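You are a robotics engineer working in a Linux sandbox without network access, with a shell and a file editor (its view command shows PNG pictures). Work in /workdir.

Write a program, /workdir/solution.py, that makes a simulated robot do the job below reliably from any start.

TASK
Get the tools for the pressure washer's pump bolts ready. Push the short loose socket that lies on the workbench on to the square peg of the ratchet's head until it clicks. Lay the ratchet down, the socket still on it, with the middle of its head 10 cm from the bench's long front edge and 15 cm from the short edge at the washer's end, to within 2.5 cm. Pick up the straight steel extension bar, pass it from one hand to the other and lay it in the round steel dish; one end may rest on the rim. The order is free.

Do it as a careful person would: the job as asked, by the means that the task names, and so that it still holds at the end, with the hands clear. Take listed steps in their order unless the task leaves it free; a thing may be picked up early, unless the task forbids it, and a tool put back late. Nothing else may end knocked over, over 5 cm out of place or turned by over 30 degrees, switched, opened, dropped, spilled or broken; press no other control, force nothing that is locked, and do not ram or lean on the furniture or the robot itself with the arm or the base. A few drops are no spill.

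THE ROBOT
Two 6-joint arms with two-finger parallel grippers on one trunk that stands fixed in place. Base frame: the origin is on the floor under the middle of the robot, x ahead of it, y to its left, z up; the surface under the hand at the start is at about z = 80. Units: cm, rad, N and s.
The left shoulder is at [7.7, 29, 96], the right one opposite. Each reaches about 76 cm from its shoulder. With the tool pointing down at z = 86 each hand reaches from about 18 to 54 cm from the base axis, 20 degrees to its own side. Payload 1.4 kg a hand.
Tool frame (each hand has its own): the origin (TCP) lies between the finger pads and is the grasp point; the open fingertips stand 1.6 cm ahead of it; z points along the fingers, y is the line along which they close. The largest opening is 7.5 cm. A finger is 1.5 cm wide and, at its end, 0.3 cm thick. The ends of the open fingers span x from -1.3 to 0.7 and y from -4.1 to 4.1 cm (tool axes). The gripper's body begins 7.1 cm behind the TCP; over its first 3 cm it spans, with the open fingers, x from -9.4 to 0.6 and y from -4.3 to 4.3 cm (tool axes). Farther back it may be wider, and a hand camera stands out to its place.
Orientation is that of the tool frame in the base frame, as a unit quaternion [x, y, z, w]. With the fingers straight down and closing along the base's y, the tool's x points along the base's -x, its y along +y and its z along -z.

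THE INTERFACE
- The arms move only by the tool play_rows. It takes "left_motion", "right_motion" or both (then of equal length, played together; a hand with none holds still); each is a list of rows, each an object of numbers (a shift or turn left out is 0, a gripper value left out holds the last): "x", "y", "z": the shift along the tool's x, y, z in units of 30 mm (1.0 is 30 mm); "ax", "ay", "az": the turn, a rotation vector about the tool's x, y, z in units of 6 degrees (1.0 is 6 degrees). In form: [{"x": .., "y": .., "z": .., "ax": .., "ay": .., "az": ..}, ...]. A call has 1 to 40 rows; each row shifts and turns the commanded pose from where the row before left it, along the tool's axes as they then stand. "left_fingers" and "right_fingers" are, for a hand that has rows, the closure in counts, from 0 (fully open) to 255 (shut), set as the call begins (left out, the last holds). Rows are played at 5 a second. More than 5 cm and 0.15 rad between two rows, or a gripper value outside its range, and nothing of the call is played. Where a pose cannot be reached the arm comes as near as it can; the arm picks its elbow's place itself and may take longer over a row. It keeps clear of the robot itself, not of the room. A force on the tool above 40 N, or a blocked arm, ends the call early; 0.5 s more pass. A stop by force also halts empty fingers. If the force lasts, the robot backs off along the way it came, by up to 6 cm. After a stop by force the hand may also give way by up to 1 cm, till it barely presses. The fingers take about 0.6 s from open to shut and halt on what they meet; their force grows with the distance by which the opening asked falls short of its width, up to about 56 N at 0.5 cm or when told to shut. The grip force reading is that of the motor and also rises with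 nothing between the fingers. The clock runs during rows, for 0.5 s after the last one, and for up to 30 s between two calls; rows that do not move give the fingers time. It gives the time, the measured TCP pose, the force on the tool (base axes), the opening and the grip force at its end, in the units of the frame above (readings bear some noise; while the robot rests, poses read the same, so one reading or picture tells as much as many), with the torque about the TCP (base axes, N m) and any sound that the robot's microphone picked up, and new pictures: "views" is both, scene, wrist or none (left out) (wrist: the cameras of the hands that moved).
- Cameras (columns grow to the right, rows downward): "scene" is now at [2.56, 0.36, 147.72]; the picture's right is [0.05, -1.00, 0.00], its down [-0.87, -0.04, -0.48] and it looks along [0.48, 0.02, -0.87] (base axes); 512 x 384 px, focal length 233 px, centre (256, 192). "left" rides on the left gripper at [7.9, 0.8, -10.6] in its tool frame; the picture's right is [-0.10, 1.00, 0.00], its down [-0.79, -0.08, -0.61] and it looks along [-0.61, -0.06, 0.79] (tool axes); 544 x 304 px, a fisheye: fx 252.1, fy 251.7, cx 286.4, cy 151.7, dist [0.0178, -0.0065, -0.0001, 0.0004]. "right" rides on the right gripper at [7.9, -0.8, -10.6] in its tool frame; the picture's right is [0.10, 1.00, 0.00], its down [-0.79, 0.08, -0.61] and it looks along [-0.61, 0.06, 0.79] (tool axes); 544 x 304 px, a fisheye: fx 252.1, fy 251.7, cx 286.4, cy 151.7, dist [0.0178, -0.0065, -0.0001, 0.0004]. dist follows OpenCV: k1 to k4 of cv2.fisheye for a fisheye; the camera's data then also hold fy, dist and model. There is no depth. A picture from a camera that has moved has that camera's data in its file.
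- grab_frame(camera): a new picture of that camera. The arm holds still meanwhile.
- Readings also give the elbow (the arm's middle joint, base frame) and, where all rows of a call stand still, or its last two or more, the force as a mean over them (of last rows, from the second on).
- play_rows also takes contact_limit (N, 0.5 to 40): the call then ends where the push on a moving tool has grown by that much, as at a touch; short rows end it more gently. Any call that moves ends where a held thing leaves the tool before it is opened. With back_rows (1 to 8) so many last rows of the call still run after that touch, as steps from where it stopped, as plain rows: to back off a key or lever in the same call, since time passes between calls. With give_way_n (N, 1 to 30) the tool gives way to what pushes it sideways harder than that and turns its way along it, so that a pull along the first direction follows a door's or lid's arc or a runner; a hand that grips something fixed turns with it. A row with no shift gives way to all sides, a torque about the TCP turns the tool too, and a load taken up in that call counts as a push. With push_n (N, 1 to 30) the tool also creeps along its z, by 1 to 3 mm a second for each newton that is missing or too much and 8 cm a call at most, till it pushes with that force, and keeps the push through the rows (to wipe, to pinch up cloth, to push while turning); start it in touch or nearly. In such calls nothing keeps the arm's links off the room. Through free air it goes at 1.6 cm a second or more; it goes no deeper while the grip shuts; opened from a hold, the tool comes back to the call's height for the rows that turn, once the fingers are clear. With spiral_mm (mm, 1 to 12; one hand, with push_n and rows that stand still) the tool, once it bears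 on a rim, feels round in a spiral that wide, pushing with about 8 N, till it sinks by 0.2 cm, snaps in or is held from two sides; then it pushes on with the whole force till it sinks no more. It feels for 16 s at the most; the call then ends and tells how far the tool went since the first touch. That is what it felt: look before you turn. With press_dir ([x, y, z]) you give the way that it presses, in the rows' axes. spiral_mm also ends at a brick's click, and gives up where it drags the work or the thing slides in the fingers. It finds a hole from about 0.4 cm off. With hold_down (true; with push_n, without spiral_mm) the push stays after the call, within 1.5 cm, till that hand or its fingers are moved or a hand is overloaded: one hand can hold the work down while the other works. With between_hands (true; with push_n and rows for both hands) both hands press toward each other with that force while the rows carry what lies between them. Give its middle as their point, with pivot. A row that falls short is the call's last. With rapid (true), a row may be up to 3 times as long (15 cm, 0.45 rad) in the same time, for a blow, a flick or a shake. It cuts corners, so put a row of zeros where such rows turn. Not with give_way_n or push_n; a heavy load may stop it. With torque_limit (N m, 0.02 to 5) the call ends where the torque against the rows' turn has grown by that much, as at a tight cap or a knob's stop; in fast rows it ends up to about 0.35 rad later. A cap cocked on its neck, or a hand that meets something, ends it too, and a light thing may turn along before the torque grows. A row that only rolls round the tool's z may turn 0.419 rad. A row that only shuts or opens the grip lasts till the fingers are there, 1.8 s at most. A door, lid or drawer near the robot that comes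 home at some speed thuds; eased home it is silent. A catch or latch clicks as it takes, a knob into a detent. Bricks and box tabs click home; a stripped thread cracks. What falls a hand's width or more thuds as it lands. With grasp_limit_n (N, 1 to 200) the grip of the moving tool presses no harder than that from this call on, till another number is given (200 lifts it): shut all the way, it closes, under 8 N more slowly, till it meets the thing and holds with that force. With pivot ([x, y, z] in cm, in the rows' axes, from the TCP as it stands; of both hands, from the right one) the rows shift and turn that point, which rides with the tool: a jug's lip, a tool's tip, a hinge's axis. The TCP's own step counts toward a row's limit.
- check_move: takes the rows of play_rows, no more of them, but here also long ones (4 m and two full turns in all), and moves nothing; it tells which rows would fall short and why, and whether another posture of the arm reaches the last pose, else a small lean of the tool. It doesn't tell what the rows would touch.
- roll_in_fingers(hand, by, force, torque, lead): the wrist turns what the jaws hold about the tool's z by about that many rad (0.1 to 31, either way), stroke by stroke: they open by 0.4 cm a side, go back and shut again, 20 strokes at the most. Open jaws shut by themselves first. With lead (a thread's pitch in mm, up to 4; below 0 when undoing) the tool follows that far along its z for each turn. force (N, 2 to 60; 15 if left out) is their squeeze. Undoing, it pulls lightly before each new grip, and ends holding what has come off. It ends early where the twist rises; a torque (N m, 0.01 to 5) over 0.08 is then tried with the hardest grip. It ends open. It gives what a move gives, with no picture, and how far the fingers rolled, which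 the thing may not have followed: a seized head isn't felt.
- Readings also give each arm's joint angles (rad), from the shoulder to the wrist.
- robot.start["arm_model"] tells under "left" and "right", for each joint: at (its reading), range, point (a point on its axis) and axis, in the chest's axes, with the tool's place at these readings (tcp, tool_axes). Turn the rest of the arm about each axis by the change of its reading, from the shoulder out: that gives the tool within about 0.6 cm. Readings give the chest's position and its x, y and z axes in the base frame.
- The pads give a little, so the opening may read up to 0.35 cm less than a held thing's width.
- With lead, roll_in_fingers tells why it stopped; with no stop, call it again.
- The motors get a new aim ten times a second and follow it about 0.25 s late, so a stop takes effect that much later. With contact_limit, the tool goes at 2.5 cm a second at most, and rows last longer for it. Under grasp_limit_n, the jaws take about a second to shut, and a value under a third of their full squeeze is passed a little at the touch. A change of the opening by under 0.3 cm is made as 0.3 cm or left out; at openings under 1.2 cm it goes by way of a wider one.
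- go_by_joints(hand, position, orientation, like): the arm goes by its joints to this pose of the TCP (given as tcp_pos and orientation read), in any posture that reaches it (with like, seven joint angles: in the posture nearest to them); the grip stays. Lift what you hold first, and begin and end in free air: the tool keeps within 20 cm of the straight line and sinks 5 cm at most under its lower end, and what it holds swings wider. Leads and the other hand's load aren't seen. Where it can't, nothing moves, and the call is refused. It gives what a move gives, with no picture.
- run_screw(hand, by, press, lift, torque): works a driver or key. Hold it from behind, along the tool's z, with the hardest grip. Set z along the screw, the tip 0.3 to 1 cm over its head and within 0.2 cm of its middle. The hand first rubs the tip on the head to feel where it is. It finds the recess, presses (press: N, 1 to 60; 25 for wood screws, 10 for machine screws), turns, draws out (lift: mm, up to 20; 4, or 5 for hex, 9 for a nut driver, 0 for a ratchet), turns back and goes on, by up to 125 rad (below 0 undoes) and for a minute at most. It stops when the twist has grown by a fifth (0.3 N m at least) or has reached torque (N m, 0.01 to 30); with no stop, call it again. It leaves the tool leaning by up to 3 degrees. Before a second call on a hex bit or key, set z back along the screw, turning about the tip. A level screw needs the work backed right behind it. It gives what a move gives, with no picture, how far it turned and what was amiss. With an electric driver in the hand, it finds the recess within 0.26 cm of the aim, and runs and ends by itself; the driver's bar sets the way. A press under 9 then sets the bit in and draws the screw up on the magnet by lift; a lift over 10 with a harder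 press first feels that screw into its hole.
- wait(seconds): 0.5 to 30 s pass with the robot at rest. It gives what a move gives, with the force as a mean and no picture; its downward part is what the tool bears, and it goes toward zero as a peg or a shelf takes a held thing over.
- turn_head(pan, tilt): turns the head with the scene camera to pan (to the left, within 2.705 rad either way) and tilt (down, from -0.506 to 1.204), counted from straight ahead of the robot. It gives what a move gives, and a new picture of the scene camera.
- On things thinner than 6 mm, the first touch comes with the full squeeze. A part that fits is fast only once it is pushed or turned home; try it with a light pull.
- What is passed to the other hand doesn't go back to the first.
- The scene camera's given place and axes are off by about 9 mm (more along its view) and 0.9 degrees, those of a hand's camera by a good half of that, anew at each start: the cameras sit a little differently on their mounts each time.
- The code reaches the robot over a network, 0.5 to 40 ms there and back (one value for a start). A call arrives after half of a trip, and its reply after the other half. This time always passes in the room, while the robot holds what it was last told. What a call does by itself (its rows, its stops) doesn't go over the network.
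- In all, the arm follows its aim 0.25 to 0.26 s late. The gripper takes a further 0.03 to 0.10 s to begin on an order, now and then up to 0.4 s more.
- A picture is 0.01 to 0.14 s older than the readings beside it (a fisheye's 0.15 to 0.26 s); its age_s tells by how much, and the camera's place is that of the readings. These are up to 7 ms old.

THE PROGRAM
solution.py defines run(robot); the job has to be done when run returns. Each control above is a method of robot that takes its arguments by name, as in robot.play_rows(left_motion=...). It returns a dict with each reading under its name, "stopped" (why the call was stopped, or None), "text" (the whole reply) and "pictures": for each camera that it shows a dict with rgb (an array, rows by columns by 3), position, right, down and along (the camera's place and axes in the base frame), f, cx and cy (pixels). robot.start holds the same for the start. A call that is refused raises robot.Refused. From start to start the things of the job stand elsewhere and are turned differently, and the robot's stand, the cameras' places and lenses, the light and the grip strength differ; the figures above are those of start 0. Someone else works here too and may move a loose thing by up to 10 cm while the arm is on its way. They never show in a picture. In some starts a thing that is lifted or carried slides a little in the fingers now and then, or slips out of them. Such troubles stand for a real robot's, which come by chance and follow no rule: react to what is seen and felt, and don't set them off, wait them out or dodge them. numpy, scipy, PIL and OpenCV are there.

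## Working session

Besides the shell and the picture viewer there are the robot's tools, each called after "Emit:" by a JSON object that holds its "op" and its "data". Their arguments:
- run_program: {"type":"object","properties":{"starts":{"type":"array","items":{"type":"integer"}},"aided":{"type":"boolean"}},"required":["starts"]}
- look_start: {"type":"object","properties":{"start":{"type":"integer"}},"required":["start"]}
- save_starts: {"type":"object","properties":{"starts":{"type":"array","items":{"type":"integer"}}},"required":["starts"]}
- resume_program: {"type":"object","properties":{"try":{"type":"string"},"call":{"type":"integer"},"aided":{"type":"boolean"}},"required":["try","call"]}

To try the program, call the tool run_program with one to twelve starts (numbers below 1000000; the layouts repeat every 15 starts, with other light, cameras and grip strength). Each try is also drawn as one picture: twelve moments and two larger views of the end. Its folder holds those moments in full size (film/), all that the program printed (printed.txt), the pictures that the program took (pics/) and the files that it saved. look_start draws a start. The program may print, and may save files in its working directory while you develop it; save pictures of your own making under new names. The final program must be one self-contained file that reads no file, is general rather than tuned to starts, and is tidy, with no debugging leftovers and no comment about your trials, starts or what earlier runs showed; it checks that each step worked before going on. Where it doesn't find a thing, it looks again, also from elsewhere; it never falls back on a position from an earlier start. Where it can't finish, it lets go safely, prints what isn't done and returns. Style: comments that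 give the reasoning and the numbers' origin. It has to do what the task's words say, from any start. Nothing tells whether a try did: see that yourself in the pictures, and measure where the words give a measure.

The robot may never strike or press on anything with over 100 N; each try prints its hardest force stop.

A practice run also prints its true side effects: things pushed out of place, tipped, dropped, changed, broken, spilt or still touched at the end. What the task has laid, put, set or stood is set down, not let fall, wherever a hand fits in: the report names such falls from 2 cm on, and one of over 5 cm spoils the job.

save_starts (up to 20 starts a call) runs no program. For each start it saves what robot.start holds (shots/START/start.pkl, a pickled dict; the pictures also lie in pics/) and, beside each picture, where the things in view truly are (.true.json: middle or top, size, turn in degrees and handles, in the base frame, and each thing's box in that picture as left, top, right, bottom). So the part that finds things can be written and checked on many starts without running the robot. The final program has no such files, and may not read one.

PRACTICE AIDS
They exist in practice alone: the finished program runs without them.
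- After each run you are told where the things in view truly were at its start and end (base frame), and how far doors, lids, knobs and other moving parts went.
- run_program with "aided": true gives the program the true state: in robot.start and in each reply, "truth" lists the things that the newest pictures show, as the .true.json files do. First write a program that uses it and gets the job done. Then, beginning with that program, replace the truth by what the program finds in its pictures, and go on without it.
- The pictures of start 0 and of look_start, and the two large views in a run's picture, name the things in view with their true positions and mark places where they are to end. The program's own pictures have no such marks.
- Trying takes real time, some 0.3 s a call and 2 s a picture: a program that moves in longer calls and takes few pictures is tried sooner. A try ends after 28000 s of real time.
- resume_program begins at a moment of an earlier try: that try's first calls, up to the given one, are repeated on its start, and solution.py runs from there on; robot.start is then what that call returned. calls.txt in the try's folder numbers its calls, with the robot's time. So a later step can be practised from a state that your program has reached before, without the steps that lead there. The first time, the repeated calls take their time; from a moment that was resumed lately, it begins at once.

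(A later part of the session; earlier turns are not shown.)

```bash
cd /workdir && cat src/c_*.py src/d_*.py
```

```text
# ---------------------------------------------------------------- finding things

class Shape:
    """A thing's outline from above: half widths along its x axis (cm), seen at `height`.
    `top` is its greatest height, `width` what the fingers meet, and `least` the score under
    which a match is not believed. A thing's frame has its origin on the bench."""

    def __init__(self, name, profile, height, top, width, least):
        self.name, self.height, self.top, self.width, self.least = name, height, top, width, least
        along, half = np.array(profile, float).T
        self.turns = along.max() > 2 * half.max()
        outline = np.r_[np.c_[along, half], np.c_[along, -half][::-1]].astype(np.float32)
        self.hull = np.array([(x, y, z) for x, y in outline for z in (0, top)])
        self.radius = np.linalg.norm(outline, axis=1).max() + 0.8
        step = 0.05 if self.radius < 3 else 0.1
        spots = np.stack(np.meshgrid(*[np.arange(-self.radius, self.radius, step)] * 2), -1)
        spots = spots.reshape(-1, 2)
        spots = spots[np.abs(spots[:, 1]) < half.max() + 0.7]
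        depth = np.array([cv2.pointPolygonTest(outline, tuple(s), True) for s in spots])
        # Steel is expected in a band inside the outline, and wood in a band outside it.
        inner, outer = (depth > 0) & (depth < 0.9), (depth < 0) & (depth > -0.6)
        self.spots = np.c_[spots, np.zeros(len(spots))][inner | outer]
        self.weights = (inner / inner.sum() - outer / outer.sum())[inner | outer]
        self.filling = np.c_[spots, np.zeros(len(spots))][depth > 0][::23]

    def kernel(self, yaw, cell):
        middle = int(self.radius / cell) + 1
        cells = np.round(self.spots @ about(UP, yaw).T / cell).astype(int) + middle
        kernel = np.zeros((2 * middle + 1, 2 * middle + 1), np.float32)
        np.add.at(kernel, (cells[:, 0], cells[:, 1]), self.weights)
        return kernel


def disc(radius):
    return [(-radius * np.cos(a), radius * np.sin(a)) for a in np.linspace(0, np.pi, 25)]


# Sizes are those of 3/8 inch drive tools, as measured in calibrated pictures; the outlines are
# a little narrower, as the flanks mirror the wood. The ratchet's x runs from the middle of its
# neck toward the head, and its top allows for the socket; the bar's x runs from its middle
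# toward the thick end.
SOCKET_LENGTH = 2.7
NECK_TO_PEG, NECK_HEIGHT = 7.08, 1.2
BAR_LENGTH, BAR_AXIS = 15.0, 0.7
DISH_RADIUS, DISH_FLOOR, DISH_HEIGHT = 7.35, 1.2, 4.2
SOCKET = Shape("socket", disc(0.88), SOCKET_LENGTH, SOCKET_LENGTH, width=1.86, least=0.62)
DISH = Shape("dish", disc(DISH_RADIUS), DISH_HEIGHT, DISH_HEIGHT, width=None, least=0.42)
RATCHET = Shape("ratchet", [(-10.9, 0.55), (-8, 0.8), (-3.3, 0.8), (-2.2, 0.5), (3.7, 0.5),
                            (5.2, 1.5), (7.9, 1.5), (8.7, 0.9)], 1.45, 4.8, width=1.15, least=0.52)
BAR = Shape("extension bar", [(-7.5, 0.5), (4, 0.5), (5.2, 0.7), (7.5, 0.7)], 0.95, 1.7,
            width=1.25, least=0.5)


def climb(score, steps, rounds):
    """Pattern search from zero for the numbers with the highest score."""
    x, steps = np.zeros(len(steps)), np.array(steps, float)
    best = score(x)
    for _ in range(rounds):
        for _ in range(12):
            before = best
            for move in np.diag(steps)[steps > 0]:
                for trial in (x + move, x - move):
                    value = score(trial)
                    if value > best:
                        x, best = trial, value
                        break
            if best == before:
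                break
        steps /= 2
    return x, best


class Finder:
    """Looks for steel shapes on the wood, in views from which other things are blanked.
    Each of the `hulls` is a set of points that span such a thing."""

    def __init__(self, views, bench, hulls):
        self.views, self.bench, self.masks = views, bench, []
        for view in views:
            mask = view.clear.copy()
            for hull in hulls:
                ahead = hull[view.pose.local(hull)[:, 2] > 0]
                if len(ahead) >= 3:
                    pixels = view.project(ahead).round().astype(np.int32)
                    cv2.fillConvexPoly(mask, cv2.convexHull(pixels), 0)
            self.masks.append(mask)

    def steel_at(self, points):
        """From +0.5 where the views show steel at these points to -0.5 for wood, 0 where nothing
        is known; and how well each point is seen. Near views count for more."""
        total = weight = seen = 0.0
        for view, mask in zip(self.views, self.masks):
            pixels = view.project(points)
            clear = sample(mask, pixels)
            share = clear / (((points - view.pose.p) ** 2).sum(-1) / 400) ** 2
            total = total + share * (sample(view.steel, pixels) - 0.5)
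            weight, seen = weight + share, np.maximum(seen, clear)
        seen = (seen * self.bench.covers(points, 0.3)).astype(np.float32)
        return (total / (weight + 1e-9) * seen).astype(np.float32), seen

    def search(self, shape, allowed):
        """The best place for a shape among the allowed cells of the coarse grid: (pose, score)."""
        steel, _ = self.steel_at(COARSE.points + shape.height * UP)
        best, pose = -np.inf, None
        for yaw in range(0, 360, 3) if shape.turns else [0]:
            score = cv2.filter2D(steel, -1, shape.kernel(yaw, COARSE.cell),
                                 borderType=cv2.BORDER_CONSTANT)
            score[~allowed] = -1
            cell = np.unravel_index(score.argmax(), score.shape)
            if score[cell] > best:
                best, pose = score[cell], Pose(COARSE.place(cell), about(UP, yaw))
        return self.refine(shape, pose)

    def refine(self, shape, pose, lengthwise=True):
        """The best place near this one, at its height: (pose, score). A perfect match scores 1,
        also if up to a quarter of it is hidden."""
        reach = shape.radius + 3
        x, y, z = pose.p
        grid = Grid(x - reach, x + reach, y - reach, y + reach, 0.07)
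        steel, seen = self.steel_at(grid.points + (z - BENCH_Z + shape.height) * UP)
        steel = blur(steel, 1.0)

        def moved(by):
            return Pose(pose.at([by[0], by[1], 0]), about(UP, by[2]) @ pose.R)

        def under(image, by):
            return sample(image, grid.pixels(moved(by).at(shape.spots)))

        by, score = climb(lambda by: under(steel, by) @ shape.weights,
                          [0.3 * lengthwise, 0.3, 2.0 * shape.turns], 5)
        return moved(by), score / max(under(seen, by) @ np.abs(shape.weights) / 2, 0.75)


def contrast(view, points, outward, sigma):
    """How much brighter the view is just outward of these points than just inward of them."""
    here = view.project(points)
    across = (0.7 + 0.5 * sigma) * unit(view.project(points + 0.05 * outward) - here)
    sides = sample(view.soft(sigma), np.array([here + across, here - across]))
    return sides[0] - sides[1]


def fit_socket(view, socket, sideways=False):
    """Slides a socket (origin at its foot, z up its axis) along its x, which in a hand runs
    between the pads, till its dark mouth meets the one in the view: (pose, score). The rim round
    the mouth may be dark or bright, so the radius is left open."""
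    outward = np.array([level(a) for a in range(0, 360, 6)])

    def score(x, sigma):
        points = socket.at(x[2] * outward + [x[0], x[1], SOCKET_LENGTH])
        return np.tanh(contrast(view, points, outward @ socket.R.T, sigma) / 0.5).mean()

    offsets = np.arange(-0.8, 0.81, 0.1)
    start = max((np.array([a, b, 0.85]) for a in offsets for b in (offsets if sideways else [0])),
                key=lambda x: score(x, 1.2))
    x, best = climb(lambda x: score(start + x, 0.7), [0.04, 0.04 * sideways, 0.04], 4)
    return socket @ Pose([*(start + x)[:2], 0]), best


def bar_in_dish(view, dish):
    """How clearly (up to 1) a dark strip of the bar's width runs from the dish's rim down to its
    floor. The empty dish shows only soft glints, which stay under 0.3."""
    shares, best = np.linspace(0.1, 0.8, 24)[:, None], 0.0
    for yaw in range(0, 360, 3):
        high = dish.at(-DISH_RADIUS * level(yaw) + (DISH_HEIGHT + BAR_AXIS) * UP)
        for aside in np.arange(-3, 3.1, 0.25):
            low = dish.at(5 * level(yaw) + aside * level(yaw + 90) + (DISH_FLOOR + BAR_AXIS) * UP)
            axis = low + shares * (high - low)
            across = unit(np.cross(high - low, view.pose.p - axis))
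            outward = np.array([across, -across])
            flanks = np.tanh(contrast(view, axis + BAR.width / 2 * outward, outward, 0.7) / 0.3)
            best = max(best, (flanks * sample(view.clear, view.project(axis))).mean(1).min())
    return best


class Head:
    """The ratchet's head in its own axes: from the peg's foot, x away from the handle and z up
    the peg. Its chrome shows any shade, but the two screws are always dark and its edges stay."""

    PEG_HALF, PEG_TOP = 0.45, 1.08
    RING = 0.87
    SCREWS = np.array([[-1.77, 0.605, 0], [-1.77, -0.605, 0]])
    OUTLINE = [(-2.85, 0.72), (-1.75, 1.46), (0.86, 1.46), (1.68, 0.8)]
    OUTLINE_Z = -0.15
    MIDDLE = np.array([-0.7, 0, -0.7])
    HEIGHT = 2.15           # of the peg's foot above the bench
    ROLL = 23.0             # it rests on its reversing lever and one edge of its back

    def __init__(self):
        half, top = self.PEG_HALF, self.PEG_TOP
        corners = [(half, half), (-half, half), (-half, -half), (half, -half)]
        lines = [((*a, top), (*b, top), 8) for a, b in zip(corners, corners[1:] + corners[:1])]
        lines += [((*a, 0.25), (*a, top), 6) for a in corners]
        ring = [(*(self.RING * level(a))[:2], 0.07) for a in range(0, 361, 15)]
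        lines += [(a, b, 1) for a, b in zip(ring, ring[1:])]
        rim = [(x, y, self.OUTLINE_Z) for x, y in self.OUTLINE]
        rim += [(x, -y, z) for x, y, z in rim[::-1]]
        lines += [(a, b, 4) for a, b in zip(rim, rim[1:])]
        self.edges = np.concatenate([np.linspace(a, b, 2 * n + 1)[1::2] for a, b, n in lines])
        self.ways = np.concatenate([np.tile(unit(np.subtract(b, a)), (n, 1)) for a, b, n in lines])
        circle = np.array([level(a) for a in range(0, 360, 45)])
        self.dots = self.SCREWS[:, None] + 0.07 * circle
        self.halos = self.SCREWS[:, None] + 0.33 * circle

    def resting(self, ratchet, roll):
        """Where the head is if the ratchet lies on the bench at this pose."""
        return ratchet @ Pose([NECK_TO_PEG, -0.5 * np.sin(np.radians(roll)), self.HEIGHT],
                              about([1, 0, 0], roll))

    def score(self, pose, views, sigma):
        total = 0.0
        for view in views:
            grey = view.soft(sigma)
            pixels = view.project(pose.at(np.r_[self.edges, self.edges + 0.1 * self.ways]))
            here, way = pixels[:len(self.edges)], unit(pixels[len(self.edges):] - pixels[:len(self.edges)])
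            across = (0.7 + 0.5 * sigma) * way[:, ::-1] * [1, -1]
            sides = sample(grey, np.array([here + across, here - across]))
            edges = np.tanh(np.abs(sides[0] - sides[1]) / 0.35) * sample(view.clear, here)
            pixels = view.project(pose.at(np.array([self.halos, self.dots])))
            halos, dots = sample(grey, pixels)
            darkness = np.sort(halos, 1)[:, :5].mean(1) - dots.mean(1)
            screws = np.tanh(darkness / 0.6) * sample(view.clear, pixels[1, :, 0])
            total += edges.mean() + screws.mean()
        return total / len(views)

    def fit(self, pose, views, free, within=0.6):
        """The pose near this one that suits the views; `free` are first steps for shifts along
        the ratchet's x, level y and the vertical (cm) and for roll and yaw (degrees)."""
        along = pose.R[:, 0]
        across = unit(np.cross(UP, along))

        def moved(x):
            return Pose(pose.p + x[0] * along + x[1] * across + x[2] * UP,
                        about(UP, x[4]) @ about(along, x[3]) @ pose.R)

        offsets = np.arange(-within, within + 0.01, 0.1)
        start = max((np.array([a, b, 0, 0, 0]) for a in offsets for b in offsets),
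                    key=lambda x: self.score(moved(x), views, 1.2))
        start += climb(lambda x: self.score(moved(start + x), views, 1.2), free, 2)[0]
        x, score = climb(lambda x: self.score(moved(start + x), views, 0.7), np.array(free) / 2, 4)
        return moved(start + x), score

    def follow(self, pose, view):
        """Shifts the head in its own plane till the screw nearer the camera meets the darkest
        dot about it. That one stays in sight when the socket and the fingers hide the rest."""
        k = np.argmin(np.linalg.norm(pose.at(self.SCREWS) - view.pose.p, axis=1))

        def darkness(shifts, sigma):
            points = np.array([self.halos[k], self.dots[k]]) + shifts[..., None, None, :]
            greys = sample(view.soft(sigma), view.project(pose.at(points)))
            return np.sort(greys[..., 0, :], -1)[..., :6].mean(-1) - greys[..., 1, :].mean(-1)

        shifts = np.stack(np.meshgrid(*[np.arange(-0.5, 0.51, 0.02)] * 2, [0.0]), -1).reshape(-1, 3)
        values = darkness(shifts, 0.7)
        return pose @ Pose(shifts[values.argmax()]), values.max()


HEAD = Head()


# ---------------------------------------------------------------- moving

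def lean(hand, yaw=0.0, pitch=0.0, roll=0.0):
    """Tool axes: turned inward by yaw, then leant so that the fingers point ahead by pitch
    and toward the other arm by roll (degrees)."""
    side = SIDE[hand]
    return (about([1, 0, 0], -side * roll) @ about([0, 1, 0], -pitch)
            @ about(UP, -side * yaw) @ FINGERS_DOWN)


def slanted(way, slant, tilt=0.0):
    """Tool axes with the fingers closing across the level direction `way`: they point along it
    by `slant` from straight down (the camera trails), and are tilted about it (degrees)."""
    z = np.sin(np.radians(slant)) * way - np.cos(np.radians(slant)) * UP
    return about(way, tilt) @ axes_from(z, np.cross(UP, way))


class Body:
    """The robot's controls, in true poses."""

    def __init__(self, robot):
        self.robot = robot
        self.arms = {hand: Arm(hand, robot.start) for hand in HANDS}
        self.reply = robot.start
        self.survey = None
        self.held = {}      # hand -> (shape, its pose in the tool frame)
        self.heard = ""

    def take(self, reply):
        self.reply = reply
        self.heard += reply.get("heard", "")
        for arm in self.arms.values():
            arm.take(reply)
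        return reply

    def check_holds(self):
        """The thinnest part that is ever held, the bar's square, keeps the jaws 0.6 cm apart."""
        lost = [(hand, self.held.pop(hand)[0]) for hand in list(self.held) if self.arms[hand].gap < 0.45]
        for hand, shape in lost:
            raise Setback(f"the {shape.name} has slipped from the {hand} hand")

    def route(self, hand, goals, pace):
        """Joint angles along straight lines through the goals, `pace` cm (or a twentieth of
        that in rad) apart, slowing at the end so that the soft arm does not overshoot."""
        arm = self.arms[hand]
        q, angles = arm.aim, []
        start = arm.pose_at(q)
        for goal in goals:
            step = start.step_to(goal)
            span = max(np.linalg.norm(step[:3]), 20 * np.linalg.norm(step[3:]))
            shares = np.linspace(0, 1, int(span / pace) + 2)[1:]
            if goal is goals[-1] and span > pace / 2:
                shares = np.r_[shares[:-1], 1 - shares[0] * np.array([0.45, 0.12, 0])]
            for share in shares:
                pose = start.nudged(share * step)
                found = arm.solve(pose, q)
                if found is None and share == 1:
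                    raise Setback(f"the {hand} hand cannot reach {pose.p.round(1)}")
                if found is not None:
                    q = found
                    angles.append(q)
            start = goal
        return angles

    def rows(self, hand, angles):
        """Rows, in their units of 3 cm and 6 degrees, from the command through these angles."""
        arm = self.arms[hand]
        poses = [arm.chain(q)[0] for q in [arm.aim, *angles]]
        steps = [before.inverse() @ after for before, after in zip(poses, poses[1:])]
        return [dict(zip(("x", "y", "z", "ax", "ay", "az"),
                         np.r_[step.p / 3, np.degrees(turn_vector(step.R)) / 6].tolist()))
                for step in steps]

    def permitted(self, hand, *goals):
        """Whether the robot, which keeps clear of its own body, would follow through these goals."""
        arm = self.arms[hand]
        angles = [arm.solve(goal, arm.aim) for goal in goals]
        if any(q is None for q in angles):
            return False
        reply = self.robot.check_move(**{hand + "_motion": self.rows(hand, angles)})
        return "fall short" not in reply["text"]

    def play(self, routes, **options):
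        """Plays the routes of one or both hands. True if nothing stopped them."""
        length = max(len(angles) for angles in routes.values())
        for first in range(0, length, 40):
            parts = {hand: [angles[min(k, len(angles) - 1)] for k in range(first, min(first + 40, length))]
                     for hand, angles in routes.items()}
            rows = {hand + "_motion": self.rows(hand, part) for hand, part in parts.items()}
            reply = self.take(self.robot.play_rows(**rows, **options))
            # After a stop, or a pose out of reach, the rows count from where the tool is.
            short = [hand for hand in routes
                     if reply["stopped"] or f"{hand} hand out of reach" in reply["text"]]
            for hand, part in parts.items():
                self.arms[hand].aim = self.arms[hand].q if hand in short else part[-1]
            self.check_holds()
            if short:
                return False
        return True

    def press(self, hand, *goals, pace=0.5, **options):
        """A move that may end in touch: the soft arm presses by 3 to 4 N for each cm it falls short."""
        return self.play({hand: self.route(hand, goals, pace)}, **options)

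    def move(self, hand, *goals, pace=2.5, **options):
        """A move through free air."""
        self.press(hand, *goals, pace=pace, **options)
        self.arms[hand].absorb_lag()
        if np.linalg.norm(self.arms[hand].pose.p - goals[-1].p) > 3.5:
            raise Setback(f"the {hand} hand was held up on its way")

    def rest(self, hand, rows=2, **options):
        return self.play({hand: [self.arms[hand].aim] * rows}, **options)

    def settle(self, hand, goal, tolerance=0.15, tries=4):
        """Friction leaves the tool millimetres off its command, so the miss is added to it."""
        arm = self.arms[hand]
        for _ in range(tries):
            miss = arm.pose.step_to(goal)
            if np.linalg.norm(miss[:3]) < tolerance and np.linalg.norm(miss[3:]) < 0.015:
                break
            self.press(hand, arm.pose_at(arm.aim).nudged(0.8 * miss), pace=2.0)
        return np.linalg.norm(arm.pose.p - goal.p)

    def fingers(self, hand, gap, rows=4, **options):
        counts = int(round(255 * (1 - gap / FULL_GAP)))
        self.rest(hand, rows, **{hand + "_fingers": counts}, **options)

    def pictured(self, hand):
        """The picture that came with the last reply."""
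        view = View(self.reply["pictures"][hand], self.arms[hand])
        if self.survey.clear:
            view.clear = self.survey.clear[view.arm][int(view.gap < FULL_GAP - 0.2)]
        return view

    def photograph(self, hand, *goals, pace=2.5, touching=False):
        """Moves, and takes a picture after a rest, as it may be 0.26 s old."""
        arm = self.arms[hand]
        angles = self.route(hand, goals, pace) or [arm.aim]
        if not self.play({hand: angles + angles[-1:] * 2}, views="wrist"):
            self.rest(hand, views="wrist")
        if goals and not touching:
            arm.absorb_lag()
        return self.pictured(hand)

    def look(self, hand, *goals, pace=2.5):
        view = self.photograph(hand, *goals, pace=pace)
        self.survey.add(view)
        return view

    def overview(self):
        """A new picture from the head, which stays as it was calibrated."""
        view = View(self.robot.grab_frame(camera="scene")["pictures"]["scene"])
        view.pose = self.survey.scene.pose
        return view

    def parking(self, hand):
        """Out to the side, where the arm hides nothing from the head's camera."""
        return Pose([24, 40 * SIDE[hand], 100], FINGERS_DOWN)

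    # TCP behind the bench's front edge, to the arm's own side, above the bench; yaw, pitch, roll.
    # They vary every joint, look at the bench's near half and keep 15 cm short of the washer.
    CALIBRATION = [(2, 14, 17, 0, -8, 0), (8, 6, 12, -25, 12, 15), (6, 0, 18, 30, 10, 20),
                   (10, 8, 11, 85, 25, 0), (2, -6, 12, 60, -5, 25), (0, 18, 10, 70, 0, -8)]

    def within_reach(self, hand, pose):
        """The pose, drawn toward the shoulder till the arm has it with ease."""
        arm = self.arms[hand]
        for _ in range(20):
            if arm.ease(pose) > 0.15:
                break
            pose = pose.shifted(1.5 * unit((arm.points[0] - pose.p) * [1, 1, 0]))
        return pose

    def tour(self, hand, stations, shift, take_picture):
        """Pictures from stations like those above, shifted to give another angle each time."""
        front, views = self.survey.bench.place(0, 27)[0], []
        for depth, out, height, *angles in stations:
            pose = Pose([front + depth, SIDE[hand] * out, BENCH_Z + height], lean(hand, *angles))
            views.append(take_picture(hand, self.within_reach(hand, pose.shifted(shift)), pace=3.0))
        self.move(hand, self.parking(hand), pace=3.0)
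        return views

    def calibrate(self, shift):
        for arm in self.arms.values():
            arm.offsets, arm.mount = np.zeros(6), np.zeros(6)
        self.play({hand: self.route(hand, [self.parking(hand)], 3.0) for hand in HANDS})
        reply = self.take(self.robot.turn_head(pan=shift[1] / 30, tilt=1.0))
        self.survey = Survey(self.arms, View(reply["pictures"]["scene"]))
        tours = [self.tour(hand, self.CALIBRATION, shift, self.photograph) for hand in HANDS]
        self.survey.calibrate(tours[0] + tours[1])
        note("calibrated", [[v.tied for v in views] for views in tours], self.survey.bench.clarity)
        # Three well tied pictures fix an arm's offsets; a true edge is a step of 0.15 or more.
        if min(sum(view.tied > 40 for view in views) for views in tours) < 3:
            raise Setback("the hands' pictures do not match the head's")
        if self.survey.bench.clarity < 0.08:
            raise Setback("the bench's corner is not to be seen")
```

```bash
cd /workdir && cat src/e_job.py; cat dev/off.py; ls runs | tail -20; df -h /workdir | tail -1; nproc; free -g
```

```text
# ---------------------------------------------------------------- the job

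TRAVEL_Z = BENCH_Z + 9.5    # fingertips and camera then pass 3 cm over the tallest thing, the dish


def over_bench(point, axes, gap, margin):
    """The tool's pose with its z through the point and its lowest fingertip `margin` over the bench."""
    corners = np.array([[x, s * (gap / 2 + 0.3), 1.6] for x in (-0.6, 0.6) for s in (-1, 1)])
    height = BENCH_Z + margin - (corners @ axes.T)[:, 2].min()
    return Pose(point + (height - point[2]) / axes[2, 2] * axes[:, 2], axes)


class Job:
    def __init__(self, robot):
        self.body = Body(robot)
        self.arms = self.body.arms
        self.places = {}    # shape -> where it was last seen lying
        self.held = {}      # hand -> (shape, its pose in the tool frame)

    @property
    def bench(self):
        return self.body.survey.bench

    # -------------------------------------------------------- getting about

    def over(self, hand, goal):
        """Goals that take the hand up, across and down to this one."""
        now = self.arms[hand].pose
        raised = [self.body.within_reach(hand, pose.shifted((TRAVEL_Z - pose.p[2]) * UP))
                  for pose in (now, goal) if pose.p[2] < TRAVEL_Z - 1]
        return [*raised, goal]

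    def park(self, hand):
        self.body.move(hand, *self.over(hand, self.body.parking(hand)), pace=3.0)

    def easiest(self, hand, choices, enough=0.2):
        """The first of these (pose, ...) that the arm has with ease, there and 4 cm higher,
        or else the least strained."""
        best, most = None, 0.0
        for choice in choices:
            ease = self.arms[hand].ease(choice[0], choice[0].shifted(4 * UP))
            if ease >= enough:
                return choice
            if ease > most:
                best, most = choice, ease
        if best is None:
            raise Setback(f"the {hand} hand cannot reach it")
        return best

    def clearance(self, points, leaving=()):
        """How far these points keep, seen from above, from the things that lie about."""
        things = [pose.at(shape.filling) for shape, pose in self.places.items() if shape not in leaving]
        if not things:
            return np.inf
        gaps = np.reshape(points, (-1, 1, 3))[..., :2] - np.concatenate(things)[:, :2]
        return np.linalg.norm(gaps, axis=-1).min()

    def spots_about(self, wish):
        """Spots well inside the bench's near half, the nearest to the wished one first."""
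        spots = [self.bench.place(depth, width) for depth in range(6, 19) for width in range(12, 60)]
        return sorted(spots, key=lambda spot: np.linalg.norm((spot - wish) * [1.5, 1, 0]))

    # -------------------------------------------------------- looking

    def finder(self, views, shape):
        return Finder(views, self.bench, {s: p for s, p in self.places.items() if s is not shape})

    def working_area(self):
        """Cells of the bench within 62 cm of a shoulder: beyond that no grasp points downward."""
        away = [np.linalg.norm((COARSE.points - arm.points[0])[..., :2], axis=-1)
                for arm in self.arms.values()]
        return self.bench.covers(COARSE.points, 0.0) & (np.min(away, 0) < 62)

    def take_stock(self, views):
        """Finds what lies about. The larger things go first, as the smaller fit into their parts."""
        self.places = {}
        for shape in (DISH, RATCHET, BAR, SOCKET):
            if all(shape is not held for held, _ in self.held.values()):
                pose, score = self.finder(views, shape).search(shape, self.working_area())
                note("stock", shape.name, pose.p, heading(pose.R[:, 0]), score)
                if score > shape.least:
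                    self.places[shape] = pose

    def vantage(self, hand, point, distance):
        """A pose from which the point is seen from above, just clear of the fingertips."""
        yaw = -SIDE[hand] * heading(point - self.arms[hand].points[0])
        choices = []
        for pitch in (10, 20, 30, 40):
            axes = slanted(level(-SIDE[hand] * 0.7 * yaw), pitch)
            choices.append([Pose(point - axes @ [3.7 - 0.4 * distance, 0, distance], axes)])
        return self.body.within_reach(hand, next(
            (c[0] for c in choices if self.arms[hand].ease(c[0]) > 0.2), choices[-1][0]))

    def locate(self, shape, hand):
        """Looks at a thing from close by, and follows it if it has been moved."""
        for _ in range(4):
            if shape not in self.places:
                raise Setback(f"the {shape.name} is not to be seen")
            last = self.places.pop(shape)
            view = self.body.look(hand, *self.over(hand, self.vantage(hand, last.p, 5 + shape.radius)))
            near = np.linalg.norm(COARSE.points - last.p, axis=-1) < 13
            pose, score = self.finder([view], shape).search(shape, near & self.working_area())
            note("locate", shape.name, pose.p, heading(pose.R[:, 0]), score, truth(shape.name))
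            if score > shape.least:
                self.places[shape] = pose
                if np.linalg.norm(pose.p - last.p) < 2.5:
                    return pose
        raise Setback(f"the {shape.name} does not keep still")

    # -------------------------------------------------------- taking and leaving

    def holds(self, hand, width):
        """The pads give, so the opening reads up to 0.35 cm under the width."""
        return width - 0.4 < self.arms[hand].gap < width + 0.6

    def check_hold(self, hand, width):
        if not self.holds(hand, width):
            shape, _ = self.held.pop(hand)
            raise Setback(f"the {shape.name} has slipped from the {hand} hand")

    def grasp(self, hand, shape, grip, gap, width, bearing=0.0):
        """Takes a thing at the tool pose `grip`, after a last look from just above it.
        With `bearing` (cm) the fingertips bear on the bench while they shut."""
        body, place = self.body, self.places[shape]
        view = body.look(hand, *self.over(hand, grip.shifted(3 * UP)))
        seen, score = self.finder([view], shape).refine(shape, place, lengthwise=not shape.turns)
        shift = seen.local(grip.p) - place.local(grip.p)
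        note("grasp", shape.name, "shift", shift, score, truth(shape.name))
        if score < 0.6 * shape.least or np.linalg.norm(shift) > 1.5:
            raise Setback(f"the {shape.name} has been moved")
        if shape.turns:
            shift[0] = 0        # seen along its length, only the way across is well measured
        grip = grip.shifted(-place.R @ shift)
        self.places[shape] = place.shifted(-place.R @ shift)
        body.fingers(hand, gap, rows=2)
        body.move(hand, grip.shifted(0.5 * UP), pace=1.0)
        miss = body.settle(hand, grip)
        if bearing:
            body.press(hand, self.arms[hand].pose_at(self.arms[hand].aim).shifted(-bearing * UP))
        body.fingers(hand, 0, rows=6)
        note("grasped", miss, self.arms[hand].gap, self.arms[hand].pose.p - grip.p, truth(shape.name))
        if not self.holds(hand, width):
            self.let_go(hand, gap)
            raise Setback(f"the {hand} hand missed the {shape.name}")
        self.held[hand] = shape, self.arms[hand].pose.inverse() @ self.places.pop(shape)

    def lift(self, hand, by):
        """A load stretches the soft arm before it leaves the bench, so the rise is checked."""
        arm = self.arms[hand]
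        goal = arm.pose.shifted(by * UP)
        self.body.press(hand, goal, pace=1.0)
        self.body.settle(hand, goal, tolerance=0.6, tries=3)
        arm.absorb_lag()

    def set_down(self, hand, goal, sink):
        """Lowers the tool to the goal, and its command `sink` cm on, so that the bench takes the load."""
        arm = self.arms[hand]
        self.body.move(hand, goal.shifted(1.0 * UP), pace=1.0)
        self.body.settle(hand, goal.shifted(1.0 * UP), tolerance=0.3, tries=2)
        # Unloaded, the soft arm also creeps outward; each stage takes back what the last one added.
        for drop in (1.0 + sink / 2, sink / 2):
            aside = (goal.p - arm.pose.p) * [1, 1, 0]
            self.body.press(hand, arm.pose_at(arm.aim).shifted(aside - drop * UP))
        note("set down", hand, arm.pose.p - goal.p, arm.force)

    def let_go(self, hand, gap):
        """Opens just enough, draws the fingers out upward, and only then opens fully."""
        body, arm = self.body, self.arms[hand]
        self.held.pop(hand, None)
        body.fingers(hand, gap, rows=5)
        arm.absorb_lag()
        start = arm.pose
        away = unit(UP - start.R[:, 2])
        body.move(hand, start.shifted(2 * away), body.within_reach(hand, start.shifted(5 * away)), pace=1.0)
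        body.fingers(hand, FULL_GAP, rows=2)

    # -------------------------------------------------------- socket and ratchet

    def take_socket(self):
        body, arm = self.body, self.arms["right"]
        place = self.locate(SOCKET, "right")
        way = self.bench.frame.R[:, 0]
        grip, = self.easiest("right", ([Pose(place.p + 2.45 * UP, slanted(way, slant))]
                                       for slant in range(0, 36, 4)), enough=0.1)
        self.grasp("right", SOCKET, grip, 4.0, SOCKET_WIDTH)
        view = body.look("right")
        # The flat pads set it straight one way; the other way it stands as it stood.
        up = unit(view.tool.R[2] * [1, 0, 1])
        foot = view.tool.local(view.tool.at(self.held["right"][1].p * [1, 0, 1]) * [1, 1, 0] + BENCH_Z * UP)
        seen, score = fit_socket(view, view.tool @ Pose(foot, axes_from(up, [0, 1, 0])))
        self.held["right"] = SOCKET, view.tool.inverse() @ seen
        note("socket in hand", self.held["right"][1].p, up, score, view.tool.R[2], view.tool.p - arm.pose.p)

    def carry_socket_aside(self):
        """It waits just over the bench, out of the left hand's way."""
        body, arm, in_hand = self.body, self.arms["right"], self.held["right"][1]
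        now = arm.pose @ in_hand
        wish = self.bench.place(10, 40)
        for spot in self.spots_about(wish):
            goal = arm.pose.shifted(spot - now.p)
            if self.clearance(spot) > 4 and arm.ease(goal, goal.shifted(3 * UP)) > 0.1:
                break
        self.lift("right", 1.0)
        body.move("right", goal.shifted(1.0 * UP), pace=1.0)
        self.check_hold("right", SOCKET_WIDTH)

    def take_ratchet(self):
        place = self.locate(RATCHET, "left")
        neck, way = place.at([NECK_TO_PEG - 8.7, 0, NECK_HEIGHT]), place.R[:, 0]
        grip, = self.easiest("left", ([over_bench(neck, slanted(way, 35, tilt), 2.8, 0.15)]
                                      for tilt in (14, 22, 30, 5, -5)))
        self.grasp("left", RATCHET, grip, 2.8, NECK_WIDTH)
        # It rolls back by some 5 degrees as the fingers take it up.
        self.head_in_hand = HEAD.resting(self.held["left"][1], HEAD.ROLL - 5)

    def hold_head_ready(self):
        """Holds the head on the bench where the right hand works with ease, the peg leaning to it."""
        body, left, right = self.body, self.arms["left"], self.arms["right"]
        for spot in self.spots_about(self.bench.place(8, 31)):
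            axes = self.bench.frame.R @ about(UP, -78)
            lying = Pose(spot - NECK_TO_PEG * axes[:, 0], axes)
            head = HEAD.resting(lying, 12)
            goal = head @ self.head_in_hand.inverse()
            if (self.clearance(lying.at(RATCHET.filling)) > 4 and left.ease(goal) > 0.2
                    and right.ease(self.socket_at(head, [0, 0, 3])) > 0.2):
                break
        self.lift("left", 1.5)
        body.move("left", goal.shifted(1.5 * UP), pace=1.0)
        self.check_hold("left", NECK_WIDTH)
        self.set_down("left", goal, 2.2)
        self.check_hold("left", NECK_WIDTH)
        note("work place", head.p, (left.pose @ self.head_in_hand).p, truth("ratchet"))

    def socket_at(self, head, foot, twist=0.0):
        """The right tool's pose with the socket's foot at this point of the head, square to the peg."""
        return head @ Pose(foot, about(UP, 90 + twist)) @ self.held["right"][1].inverse()

    def find_head(self):
        body, views = self.body, []
        head = self.arms["left"].pose @ self.head_in_hand
        self.lift("right", 3.0)
        for spot, yaw, pitch in (([2, 0, 6], 35, 15), ([1.5, 0, 6.5], 12, 8)):
            axes = lean("right", yaw, pitch)
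            views.append(body.look("right", body.within_reach("right", Pose(head.p - axes @ spot, axes)), pace=1.5))
        self.check_hold("right", SOCKET_WIDTH)
        # Pressed on the bench the ratchet lies level, and the left hand's pads set its heading.
        along = unit(np.cross(self.arms["left"].pose.R[:, 1], UP))
        prior = Pose([*head.p[:2], BENCH_Z + HEAD.HEIGHT], axes_from(np.cross(along, head.R[:, 1]), np.cross(head.R[:, 2], along)))
        found, score = HEAD.fit(prior, views, [0.1, 0.1, 0, 3, 0], 1.2)
        note("prior roll", np.degrees(np.arcsin(prior.R[2, 1])), heading(head.R[:, 0]))
        note("head", head.p, found.p, score, "roll", np.degrees(np.arcsin(found.R[2, 1])), heading(found.R[:, 0]),
             heading(self.bench.frame.R[:, 0]), truth("ratchet"))
        self.head_in_hand = self.arms["left"].pose.inverse() @ found
        return found

    def seek_hole(self, head, target):
        """Sets the socket on the peg's top and slides it, by what the camera sees, to `target`
        (from the peg's axis). Gives the head's pose, and whether the socket has dropped in.

        The hole catches only within half a millimetre, finer than the arm can be placed. So the
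        command is drawn aside step by step, like a leash. Twisting to and fro meanwhile keeps the
        socket from sticking and jumping, and takes its square through the peg's."""
        body, arm, in_hand = self.body, self.arms["right"], self.held["right"][1]
        top = HEAD.PEG_TOP
        hover = self.socket_at(head, [*target, top + 0.6])
        body.move("right", hover.shifted(head.R[:, 2]), hover, pace=0.8)
        body.settle("right", hover, tries=2)
        head, _ = HEAD.follow(head, body.photograph("right"))
        frame = head
        command = frame.local((arm.pose_at(arm.aim) @ in_hand).p) - frame.local((arm.pose @ in_hand).p)
        command += [*target, top - 1.1]
        view = body.photograph("right", self.socket_at(frame, command), pace=0.3, touching=True)
        # The touch tells the peg's height better than the pictures. The head is moved along the
        # line of sight, so as to stay where it is seen.
        sight = head.p - view.pose.p
        rise = np.clip(head.local((arm.pose @ in_hand).p)[2] - top, -0.15, 0.4)
        head = head.shifted(sight * rise / (sight @ head.R[:, 2]))
        note("landed", rise, head.p)
        command[2] += 0.3       # a light touch slides best
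        arrived = 0
        for step in range(14):
            self.check_hold("right", SOCKET_WIDTH)
            seen, rim = fit_socket(view, arm.pose @ in_hand)
            head, dark = HEAD.follow(head, view)
            foot = head.local((arm.pose @ in_hand).p)
            note("slide", command, "foot", foot, "dark", dark, "slid", (arm.pose @ in_hand).local(seen.p)[:2], rim, "F", arm.force, truth("socket")[:1])
            if foot[2] < top - 0.17:
                return head, True
            miss = np.asarray(target) - foot[:2]
            if np.linalg.norm(miss) < 0.07:
                arrived += 1
                command[2] -= 0.3
                if arrived > 3:
                    break
            command[:2] += miss * min(3, (0.35 if step == 0 else 0.2) / (np.linalg.norm(miss) + 1e-6))
            view = body.photograph("right", *(self.socket_at(frame, command, twist) for twist in (6, -6, 6, -6, 0)),
                                   pace=4.5, touching=True)
        return head, False

    def push_home(self, head):
        """Pushes along the peg, harder as long as the socket is well on it. True at the click."""
        body, arm, in_hand = self.body, self.arms["right"], self.held["right"][1]
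        body.press("right", arm.pose.shifted(-1.0 * head.R[:, 2]))
        clicked, way = False, (-in_hand.R[:, 2]).tolist()
        for force in (10, 20, 25, 30):
            body.rest("right", 15, push_n=force, press_dir=way)
            sunk = HEAD.PEG_TOP - head.local((arm.pose @ in_hand).p)[2]
            note("push", force, sunk, arm.force, truth("socket", "ratchet"))
            clicked = "snap" in body.reply.get("heard", "")
            if clicked or sunk < 0.5:
                break
        body.rest("right", 20, push_n=1, press_dir=way)
        arm.aim = arm.q
        note("eased", arm.force)
        return clicked

    def fit_socket_on(self):
        self.take_socket()
        self.carry_socket_aside()
        self.take_ratchet()
        self.hold_head_ready()
        head = self.find_head()
        for aside in (0, 0.12, -0.12, 0, 0.24, -0.24):
            head, entered = self.seek_hole(head, [0, aside])
            if entered and self.push_home(head):
                self.let_go("right", 3.5)
                self.park("right")
                return
        raise Setback("the socket does not go on to the peg")

    def lay_ratchet(self):
        body = self.body
        # The handle points at the bench's corner: only so is all of it on the bench.
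        axes = self.bench.frame.R @ about(UP, -60)
        head = HEAD.resting(Pose(np.zeros(3), axes), HEAD.ROLL)
        head = head.shifted((self.bench.place(10, 15) - head.at(HEAD.MIDDLE)) * [1, 1, 0] + BENCH_Z * UP)
        goal = head @ self.head_in_hand.inverse()
        self.arms["left"].absorb_lag()
        self.lift("left", 1.5)
        body.move("left", goal.shifted(1.5 * UP), pace=1.0)
        self.check_hold("left", NECK_WIDTH)
        self.set_down("left", goal, 1.0)
        self.places[RATCHET] = self.arms["left"].pose @ self.held["left"][1]
        self.places[RATCHET] = Pose(self.places[RATCHET].p * [1, 1, 0] + BENCH_Z * UP, axes)
        self.let_go("left", 3.0)
        place = self.locate(RATCHET, "left")
        note("laid", self.bench.frame.local(HEAD.resting(place, HEAD.ROLL).at(HEAD.MIDDLE)), truth("socket", "ratchet"))

    # -------------------------------------------------------- extension bar

    def take_bar(self):
        """The left hand takes the end nearer to it. Where its reach is short it comes askew,
        and the shutting fingers swing the light bar into line."""
        place, arm = self.locate(BAR, "left"), self.arms["left"]
        along = place.R[:, 0] * np.sign(place.R[:, 0] @ (place.p - arm.points[0]))
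        point = place.p - 3.7 * along + BAR_HEIGHT * UP
        outward = np.sign(np.cross(along, point - arm.points[0])[2])
        choices = []
        for slant, askew, tilt in ((30, 0, 0), (30, 12, 0), (35, 20, 0), (35, 28, 0), (40, 30, 0),
                                   (42, 32, 8), (45, 35, 15), (45, 35, 25)):
            axes = slanted(about(UP, outward * askew) @ along, slant, outward * tilt)
            choices.append((over_bench(point, axes, 2.8 + askew / 25, 0.1), 2.8 + askew / 25, askew, slant, tilt))
        grip, gap, askew, slant, tilt = self.easiest("left", choices)
        note("bar grip", slant, askew, tilt, arm.ease(grip))
        self.grasp("left", BAR, grip, gap, BAR_WIDTH, bearing=0.6)
        # From here on the bar's x runs from the left hand's end to the free one.
        way = unit(np.cross(arm.pose.R[:, 1], UP))
        middle = arm.pose.at(arm.pose.local(point) * [1, 0, 1]) + 3.7 * way
        self.held["left"] = BAR, arm.pose.inverse() @ Pose(middle, axes_from(UP, np.cross(UP, way)))

    def pass_bar(self):
        body, left, right = self.body, self.arms["left"], self.arms["right"]
        way = -self.bench.frame.R[:, 1]
        bar = Pose(self.bench.place(8, 32, 7.5), about(way, 10) @ axes_from(UP, np.cross(UP, way)))
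        start = left.pose
        body.press("left", start.shifted([0, 0, 2.5]) , pace=0.7)
        goal = bar @ self.held["left"][1].inverse()
        body.move("left", body.within_reach("left", start.shifted(6 * UP)), goal, pace=1.2)
        self.check_hold("left", BAR_WIDTH)
        bar = left.pose @ self.held["left"][1]
        note("bar offered", bar.p, truth("ext"))
        axes = bar.R @ slanted(np.array([-1.0, 0, 0]), 40)
        grip = Pose(bar.at([3.5, 0, 0]), axes)
        body.look("right", grip.shifted(-6 * axes[:, 2]))
        body.fingers("right", 4.5, rows=2)
        body.move("right", grip, pace=1.0)
        body.settle("right", grip)
        body.fingers("right", 0, rows=6, views="both")
        note("both", right.gap, left.gap, right.force, left.force, truth("ext"))
        if not self.holds("right", BAR_WIDTH):
            raise Setback("the right hand missed the bar")
        # For the right hand the bar's x runs from its own end to the free one.
        self.held["right"] = BAR, Pose([0, 0, 0], slanted(np.array([1.0, 0, 0]), 40).T) @ Pose([3.5, 0, 0])
        self.let_go("left", 4.5)
        self.check_hold("right", BAR_WIDTH)
        self.park("left")

    def lay_bar(self):
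        body, arm = self.body, self.arms["right"]
        dish = self.locate(DISH, "right")
        way = level(0.5 * heading(dish.p - arm.points[0]))
        axes = axes_from(UP, np.cross(UP, way)) @ about([0, 1, 0], 19)
        bar = Pose(dish.p + 3.8 * way + 0.9 * UP - BAR_LENGTH / 2 * axes[:, 0], axes)
        goal = bar @ self.held["right"][1].inverse()
        note("dish goal", goal.p, arm.ease(goal))
        body.move("right", goal.shifted(5.5 * UP), pace=1.5)
        self.check_hold("right", BAR_WIDTH)
        self.set_down("right", goal, 1.0)
        body.photograph("right")
        note(truth("ext", "steel"))
        self.let_go("right", 3.0)
        body.look("right", self.vantage("right", dish.p, 13))
        note(truth("ext", "steel"))
        self.park("right")

    def do(self):
        self.body.calibrate()
        self.take_stock(self.body.survey.views)
        self.fit_socket_on()
        self.lay_ratchet()
        self.take_bar()
        self.pass_bar()
        self.lay_bar()
import sys; sys.path.insert(0,'/workdir/dev')
import pickle, json, numpy as np
from PIL import Image
import sol
from sol import *
np.set_printoptions(precision=2,suppress=True,linewidth=200)
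def load(d):
    out=[]
    with open('/workdir/runs/'+d+'/log.pkl','rb') as f:
        while True:
            try: out.append(pickle.load(f))
            except EOFError: return out
def _old_resurvey(d,ncal=12,upto=10**6):
    """rebuilds the survey from a log"""
    L=load(d); arms={h:Arm(h,L[0][2]) for h in HANDS}; s=None; views=[]; T={}
    for t in L[0][2].get('truth',[]): T[t['name']]=t
    for n,k,r in L[1:upto]:
        if 'left_tcp_pos' in r:
            for a in arms.values(): a.take(r)
        for c,p in r.get('pictures',{}).items():
            if c=='scene':
                if s is None:
                    s=Survey(arms,View(p))
                    for t in r.get('truth',[]): T[t['name']]=t
            elif len(views)<ncal:
                views.append(View(p,arms[c]))
                if len(views)==ncal: s.calibrate(views)
            else: s.add(View(p,arms[c]))
    return s,T
def tile(ims,n,out='/tmp/m0.png'):
    ims=[np.dstack([i]*3) if i.ndim==2 else i for i in ims]
    h=max(i.shape[0] for i in ims);w=max(i.shape[1] for i in ims)
    W=np.zeros((h*(-(-len(ims)//n)),w*n,3),np.uint8)
    for k,i in enumerate(ims): W[h*(k//n):h*(k//n)+i.shape[0],w*(k%n):w*(k%n)+i.shape[1]]=i
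    Image.fromarray(W).save(out)
def u8(a): return np.clip(a*255,0,255).astype(np.uint8)
def plot(x,y,c=None,size=300,title='',equal=False,lines=False):
    x=np.array(x,float);y=np.array(y,float); im=np.full((size,size,3),255,np.uint8)
    mx=np.abs(x).max()*1.1+1e-9; my=np.abs(y).max()*1.1+1e-9
    if equal: mx=my=max(mx,my)
    cv2.line(im,(0,size//2),(size,size//2),(200,200,200)); cv2.line(im,(size//2,0),(size//2,size),(200,200,200))
    P=[(int(size/2*(1+a/mx)),int(size/2*(1-b/my))) for a,b in zip(x,y)]
    for i,p in enumerate(P):
        col={1:(255,0,0),-1:(0,0,255),0:(0,160,0)}[int(c[i])] if c is not None else (0,0,0)
        cv2.circle(im,p,3,col,-1)
        if lines and i: cv2.line(im,P[i-1],p,(150,150,150))
    cv2.putText(im,f'{title} x{mx:.2f} y{my:.2f}',(3,14),0,0.45,(0,0,0)); cv2.rectangle(im,(0,0),(size-1,size-1),(0,0,0)); return im
import glob, wrap
def ck(run,name,k=0):
    fs=sorted(glob.glob(f'/workdir/runs/{run}/ck_*_{name}.pkl'),key=lambda f:int(f.split('ck_')[1].split('_')[0])); n=int(fs[k].split('ck_')[1].split('_')[0])
    import gzip; wrap._prep()
    with gzip.open(fs[k],'rb') as f: job,n,T=pickle.load(f)
    return job,n,T
def views_after(job,L,n,hand,add=True,upto=10**6):
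    out=[]
    for i,(nm,k,r) in enumerate(L[1:],1):
        if i<=n or i>upto or 'left_tcp_pos' not in r: continue
        for a in job.arms.values(): a.take(r)
        job.body.reply=r
        if hand in r.get('pictures',{}):
            v=job.body.pictured(hand)
            if add: job.body.survey.add(v)
            out.append((i,v,{t['name']:t for t in r.get('truth',[])}))
    return out
026_start44
027_start44
028_start10
028_start21
028_start3
028_start44
029_start100
029_start101
029_start102
029_start103
029_start104
029_start105
029_start106
029_start107
029_start108
029_start109
029_start110
029_start111
030_start110
031_start110
/dev/vda        252G  6.7G   75G   9% /
2
               total        used        free      shared  buff/cache   available
Mem:               3           0           3           0           0           3
Swap:              0           0           0
```

```bash
cd /workdir && ls runs/029_start100 | head -30; cat runs/029_start100/dev.txt | cut -c1-260; cat runs/029_start100/printed.txt | head -20
```

```text
calls.txt
ck_16_fit_socket_on.pkl
ck_26_take_ratchet.pkl
ck_40_find_head.pkl
ck_58_lay_ratchet.pkl
ck_72_take_bar.pkl
ck_82_pass_bar.pkl
ck_96_lay_bar.pkl
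dev.txt
film
film.png
log.pkl
pics
printed.txt
solution.py
#16 stock dish [ 54.8  -10.36  80.  ] 0.0 0.65
#16 stock ratchet [45.07 15.16 80.  ] -87.62 0.73
#16 stock extension bar [ 38.4  -12.94  80.  ] -1.62 0.62
#16 stock socket [40.14  6.09 80.  ] 0.0 0.79
#16 >>> fit_socket_on t 44.8
#17 locate socket [40.08  6.16 80.  ] 0.0 0.8 [('sock', [40.0, 5.0, 81.3], -90.0, 0)]
#18 grasp socket shift [-0.08 -0.13  0.  ] 0.85 [('sock', [40.0, 5.0, 81.3], -90.0, 0)]
#22 grasped 0.07 1.87 [-0.02 -0.04 -0.14] [('sock', [40.0, 5.1, 81.4], -90.0, 1)]
#23 socket in hand [ 0.27 -0.23  2.17] [-0.21 -0.   -0.98] 0.49 [-0.21 -0.01 -0.98] [-0.01  0.06 -0.04]
#26 >>> take_ratchet t 88.9
#27 locate ratchet [45.16 15.11 80.  ] -87.25 0.74 [('ratc', [45.2, 14.8, 81.6], -90.0, 23)]
#28 grasp ratchet shift [0.   0.04 0.  ] 0.64 [('ratc', [45.2, 14.8, 81.6], -90.0, 23)]
#32 grasped 0.09 1.16 [ 0.1  -0.11  0.15] [('ratc', [45.3, 14.8, 81.6], -91.0, 20)]
#40 set down left [ 1.13 -0.68  0.02] [0.7 0.8 7.6]
#40 work place [39.62  2.71 82.15] [40.74  2.04 82.75] [('ratc', [38.9, 9.2, 81.6], -78.0, 14)]
#40 >>> find_head t 119.7
#44 prior roll 16.03 -75.62
#44 head [40.74  2.04 82.75] [40.82  2.54 82.15] 1.33 roll 15.09 -74.88 2.5 [('ratc', [39.0, 9.2, 81.6], -78.0, 14)]
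#49 landed -0.02 [40.85  2.65 82.14]
#49 slide [ 0.   -0.24 -0.14] foot [ 0.19 -0.01  1.08] dark 0.72 slid [-0.25  0.51] 0.42 F [-0.4  0.3  6.3] [('sock', [39.8, 1.1, 84.5], -77.0, 15)]
#50 slide [-0.35 -0.23 -0.14] foot [0.26 0.05 0.87] dark 0.59 slid [-0.16 -0.03] 0.45 F [-1.1 -1.   3. ] [('sock', [40.0, 1.1, 84.2], -78.0, 15)]
#52 push 10 0.59 [-5.9 -1.8 10.1] [('ratc', [39.0, 9.1, 81.6], -78.0, 14), ('sock', [40.1, 1.1, 83.9], -77.0, 16)]
   [#53 play_rows] heard: snap
#53 push 20 1.32 [-8.9 -5.  18.9] [('ratc', [39.0, 9.2, 81.6], -77.0, 14), ('sock', [40.4, 1.2, 83.4], -76.0, 15)]
#54 eased [-0.5 -0.6  5.2]
#58 >>> lay_ratchet t 163.3
#68 set down left [ 0.75 -0.14  0.11] [-0.9 -0.1  2.2]
#72 locate ratchet [38.36 23.95 80.  ] -58.0 0.7 [('ratc', [38.4, 23.3, 81.6], -61.0, 23)]
#72 laid [ 10.78 -15.26   1.51] [('ratc', [38.4, 23.3, 81.6], -61.0, 23), ('sock', [41.8, 15.9, 83.3], -60.0, 23)]
#72 >>> take_bar t 186.9
#73 locate extension bar [ 38.67 -12.86  80.  ] -2.13 0.7 [('exte', [36.9, -13.8, 80.7], -91.0, 91)]
#73 bar grip 30 0 0 0.39
#74 grasp extension bar shift [0.   0.08 0.  ] 0.69 [('exte', [36.9, -13.8, 80.7], -91.0, 91)]
#82 grasped 0.22 1.1 [ 0.13 -0.19  0.25] [('exte', [36.9, -14.0, 80.7], -92.0, 91)]
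#82 >>> pass_bar t 214.0
#84 bar offered [39.32  2.02 86.23] [('exte', [38.7, 1.8, 86.3], 179.0, 89)]
#92 both 1.71 1.1 [-0.4 -5.2  4.3] [ 1.3  2.3 -3.5] [('exte', [38.8, 3.8, 85.7], 172.0, 86)]
#96 >>> lay_bar t 246.5
#97 locate dish [ 54.76 -10.38  80.  ] 0.0 0.43 []
#97 dish goal [ 48.28 -11.64  84.48] 0.53
#103 set down right [-0.23 -0.14  1.27] [-9.8 -4.8 12.3]
#104 [('exte', [53.0, -12.4, 83.7], 118.0, 103), ('stee', [54.0, -12.0, 82.1], -90.0, 0)]
#108 [('exte', [52.9, -12.5, 83.7], 117.0, 103), ('stee', [54.0, -12.1, 82.1], -92.0, 0)]
calls 109 real time 694 cpu 53
```

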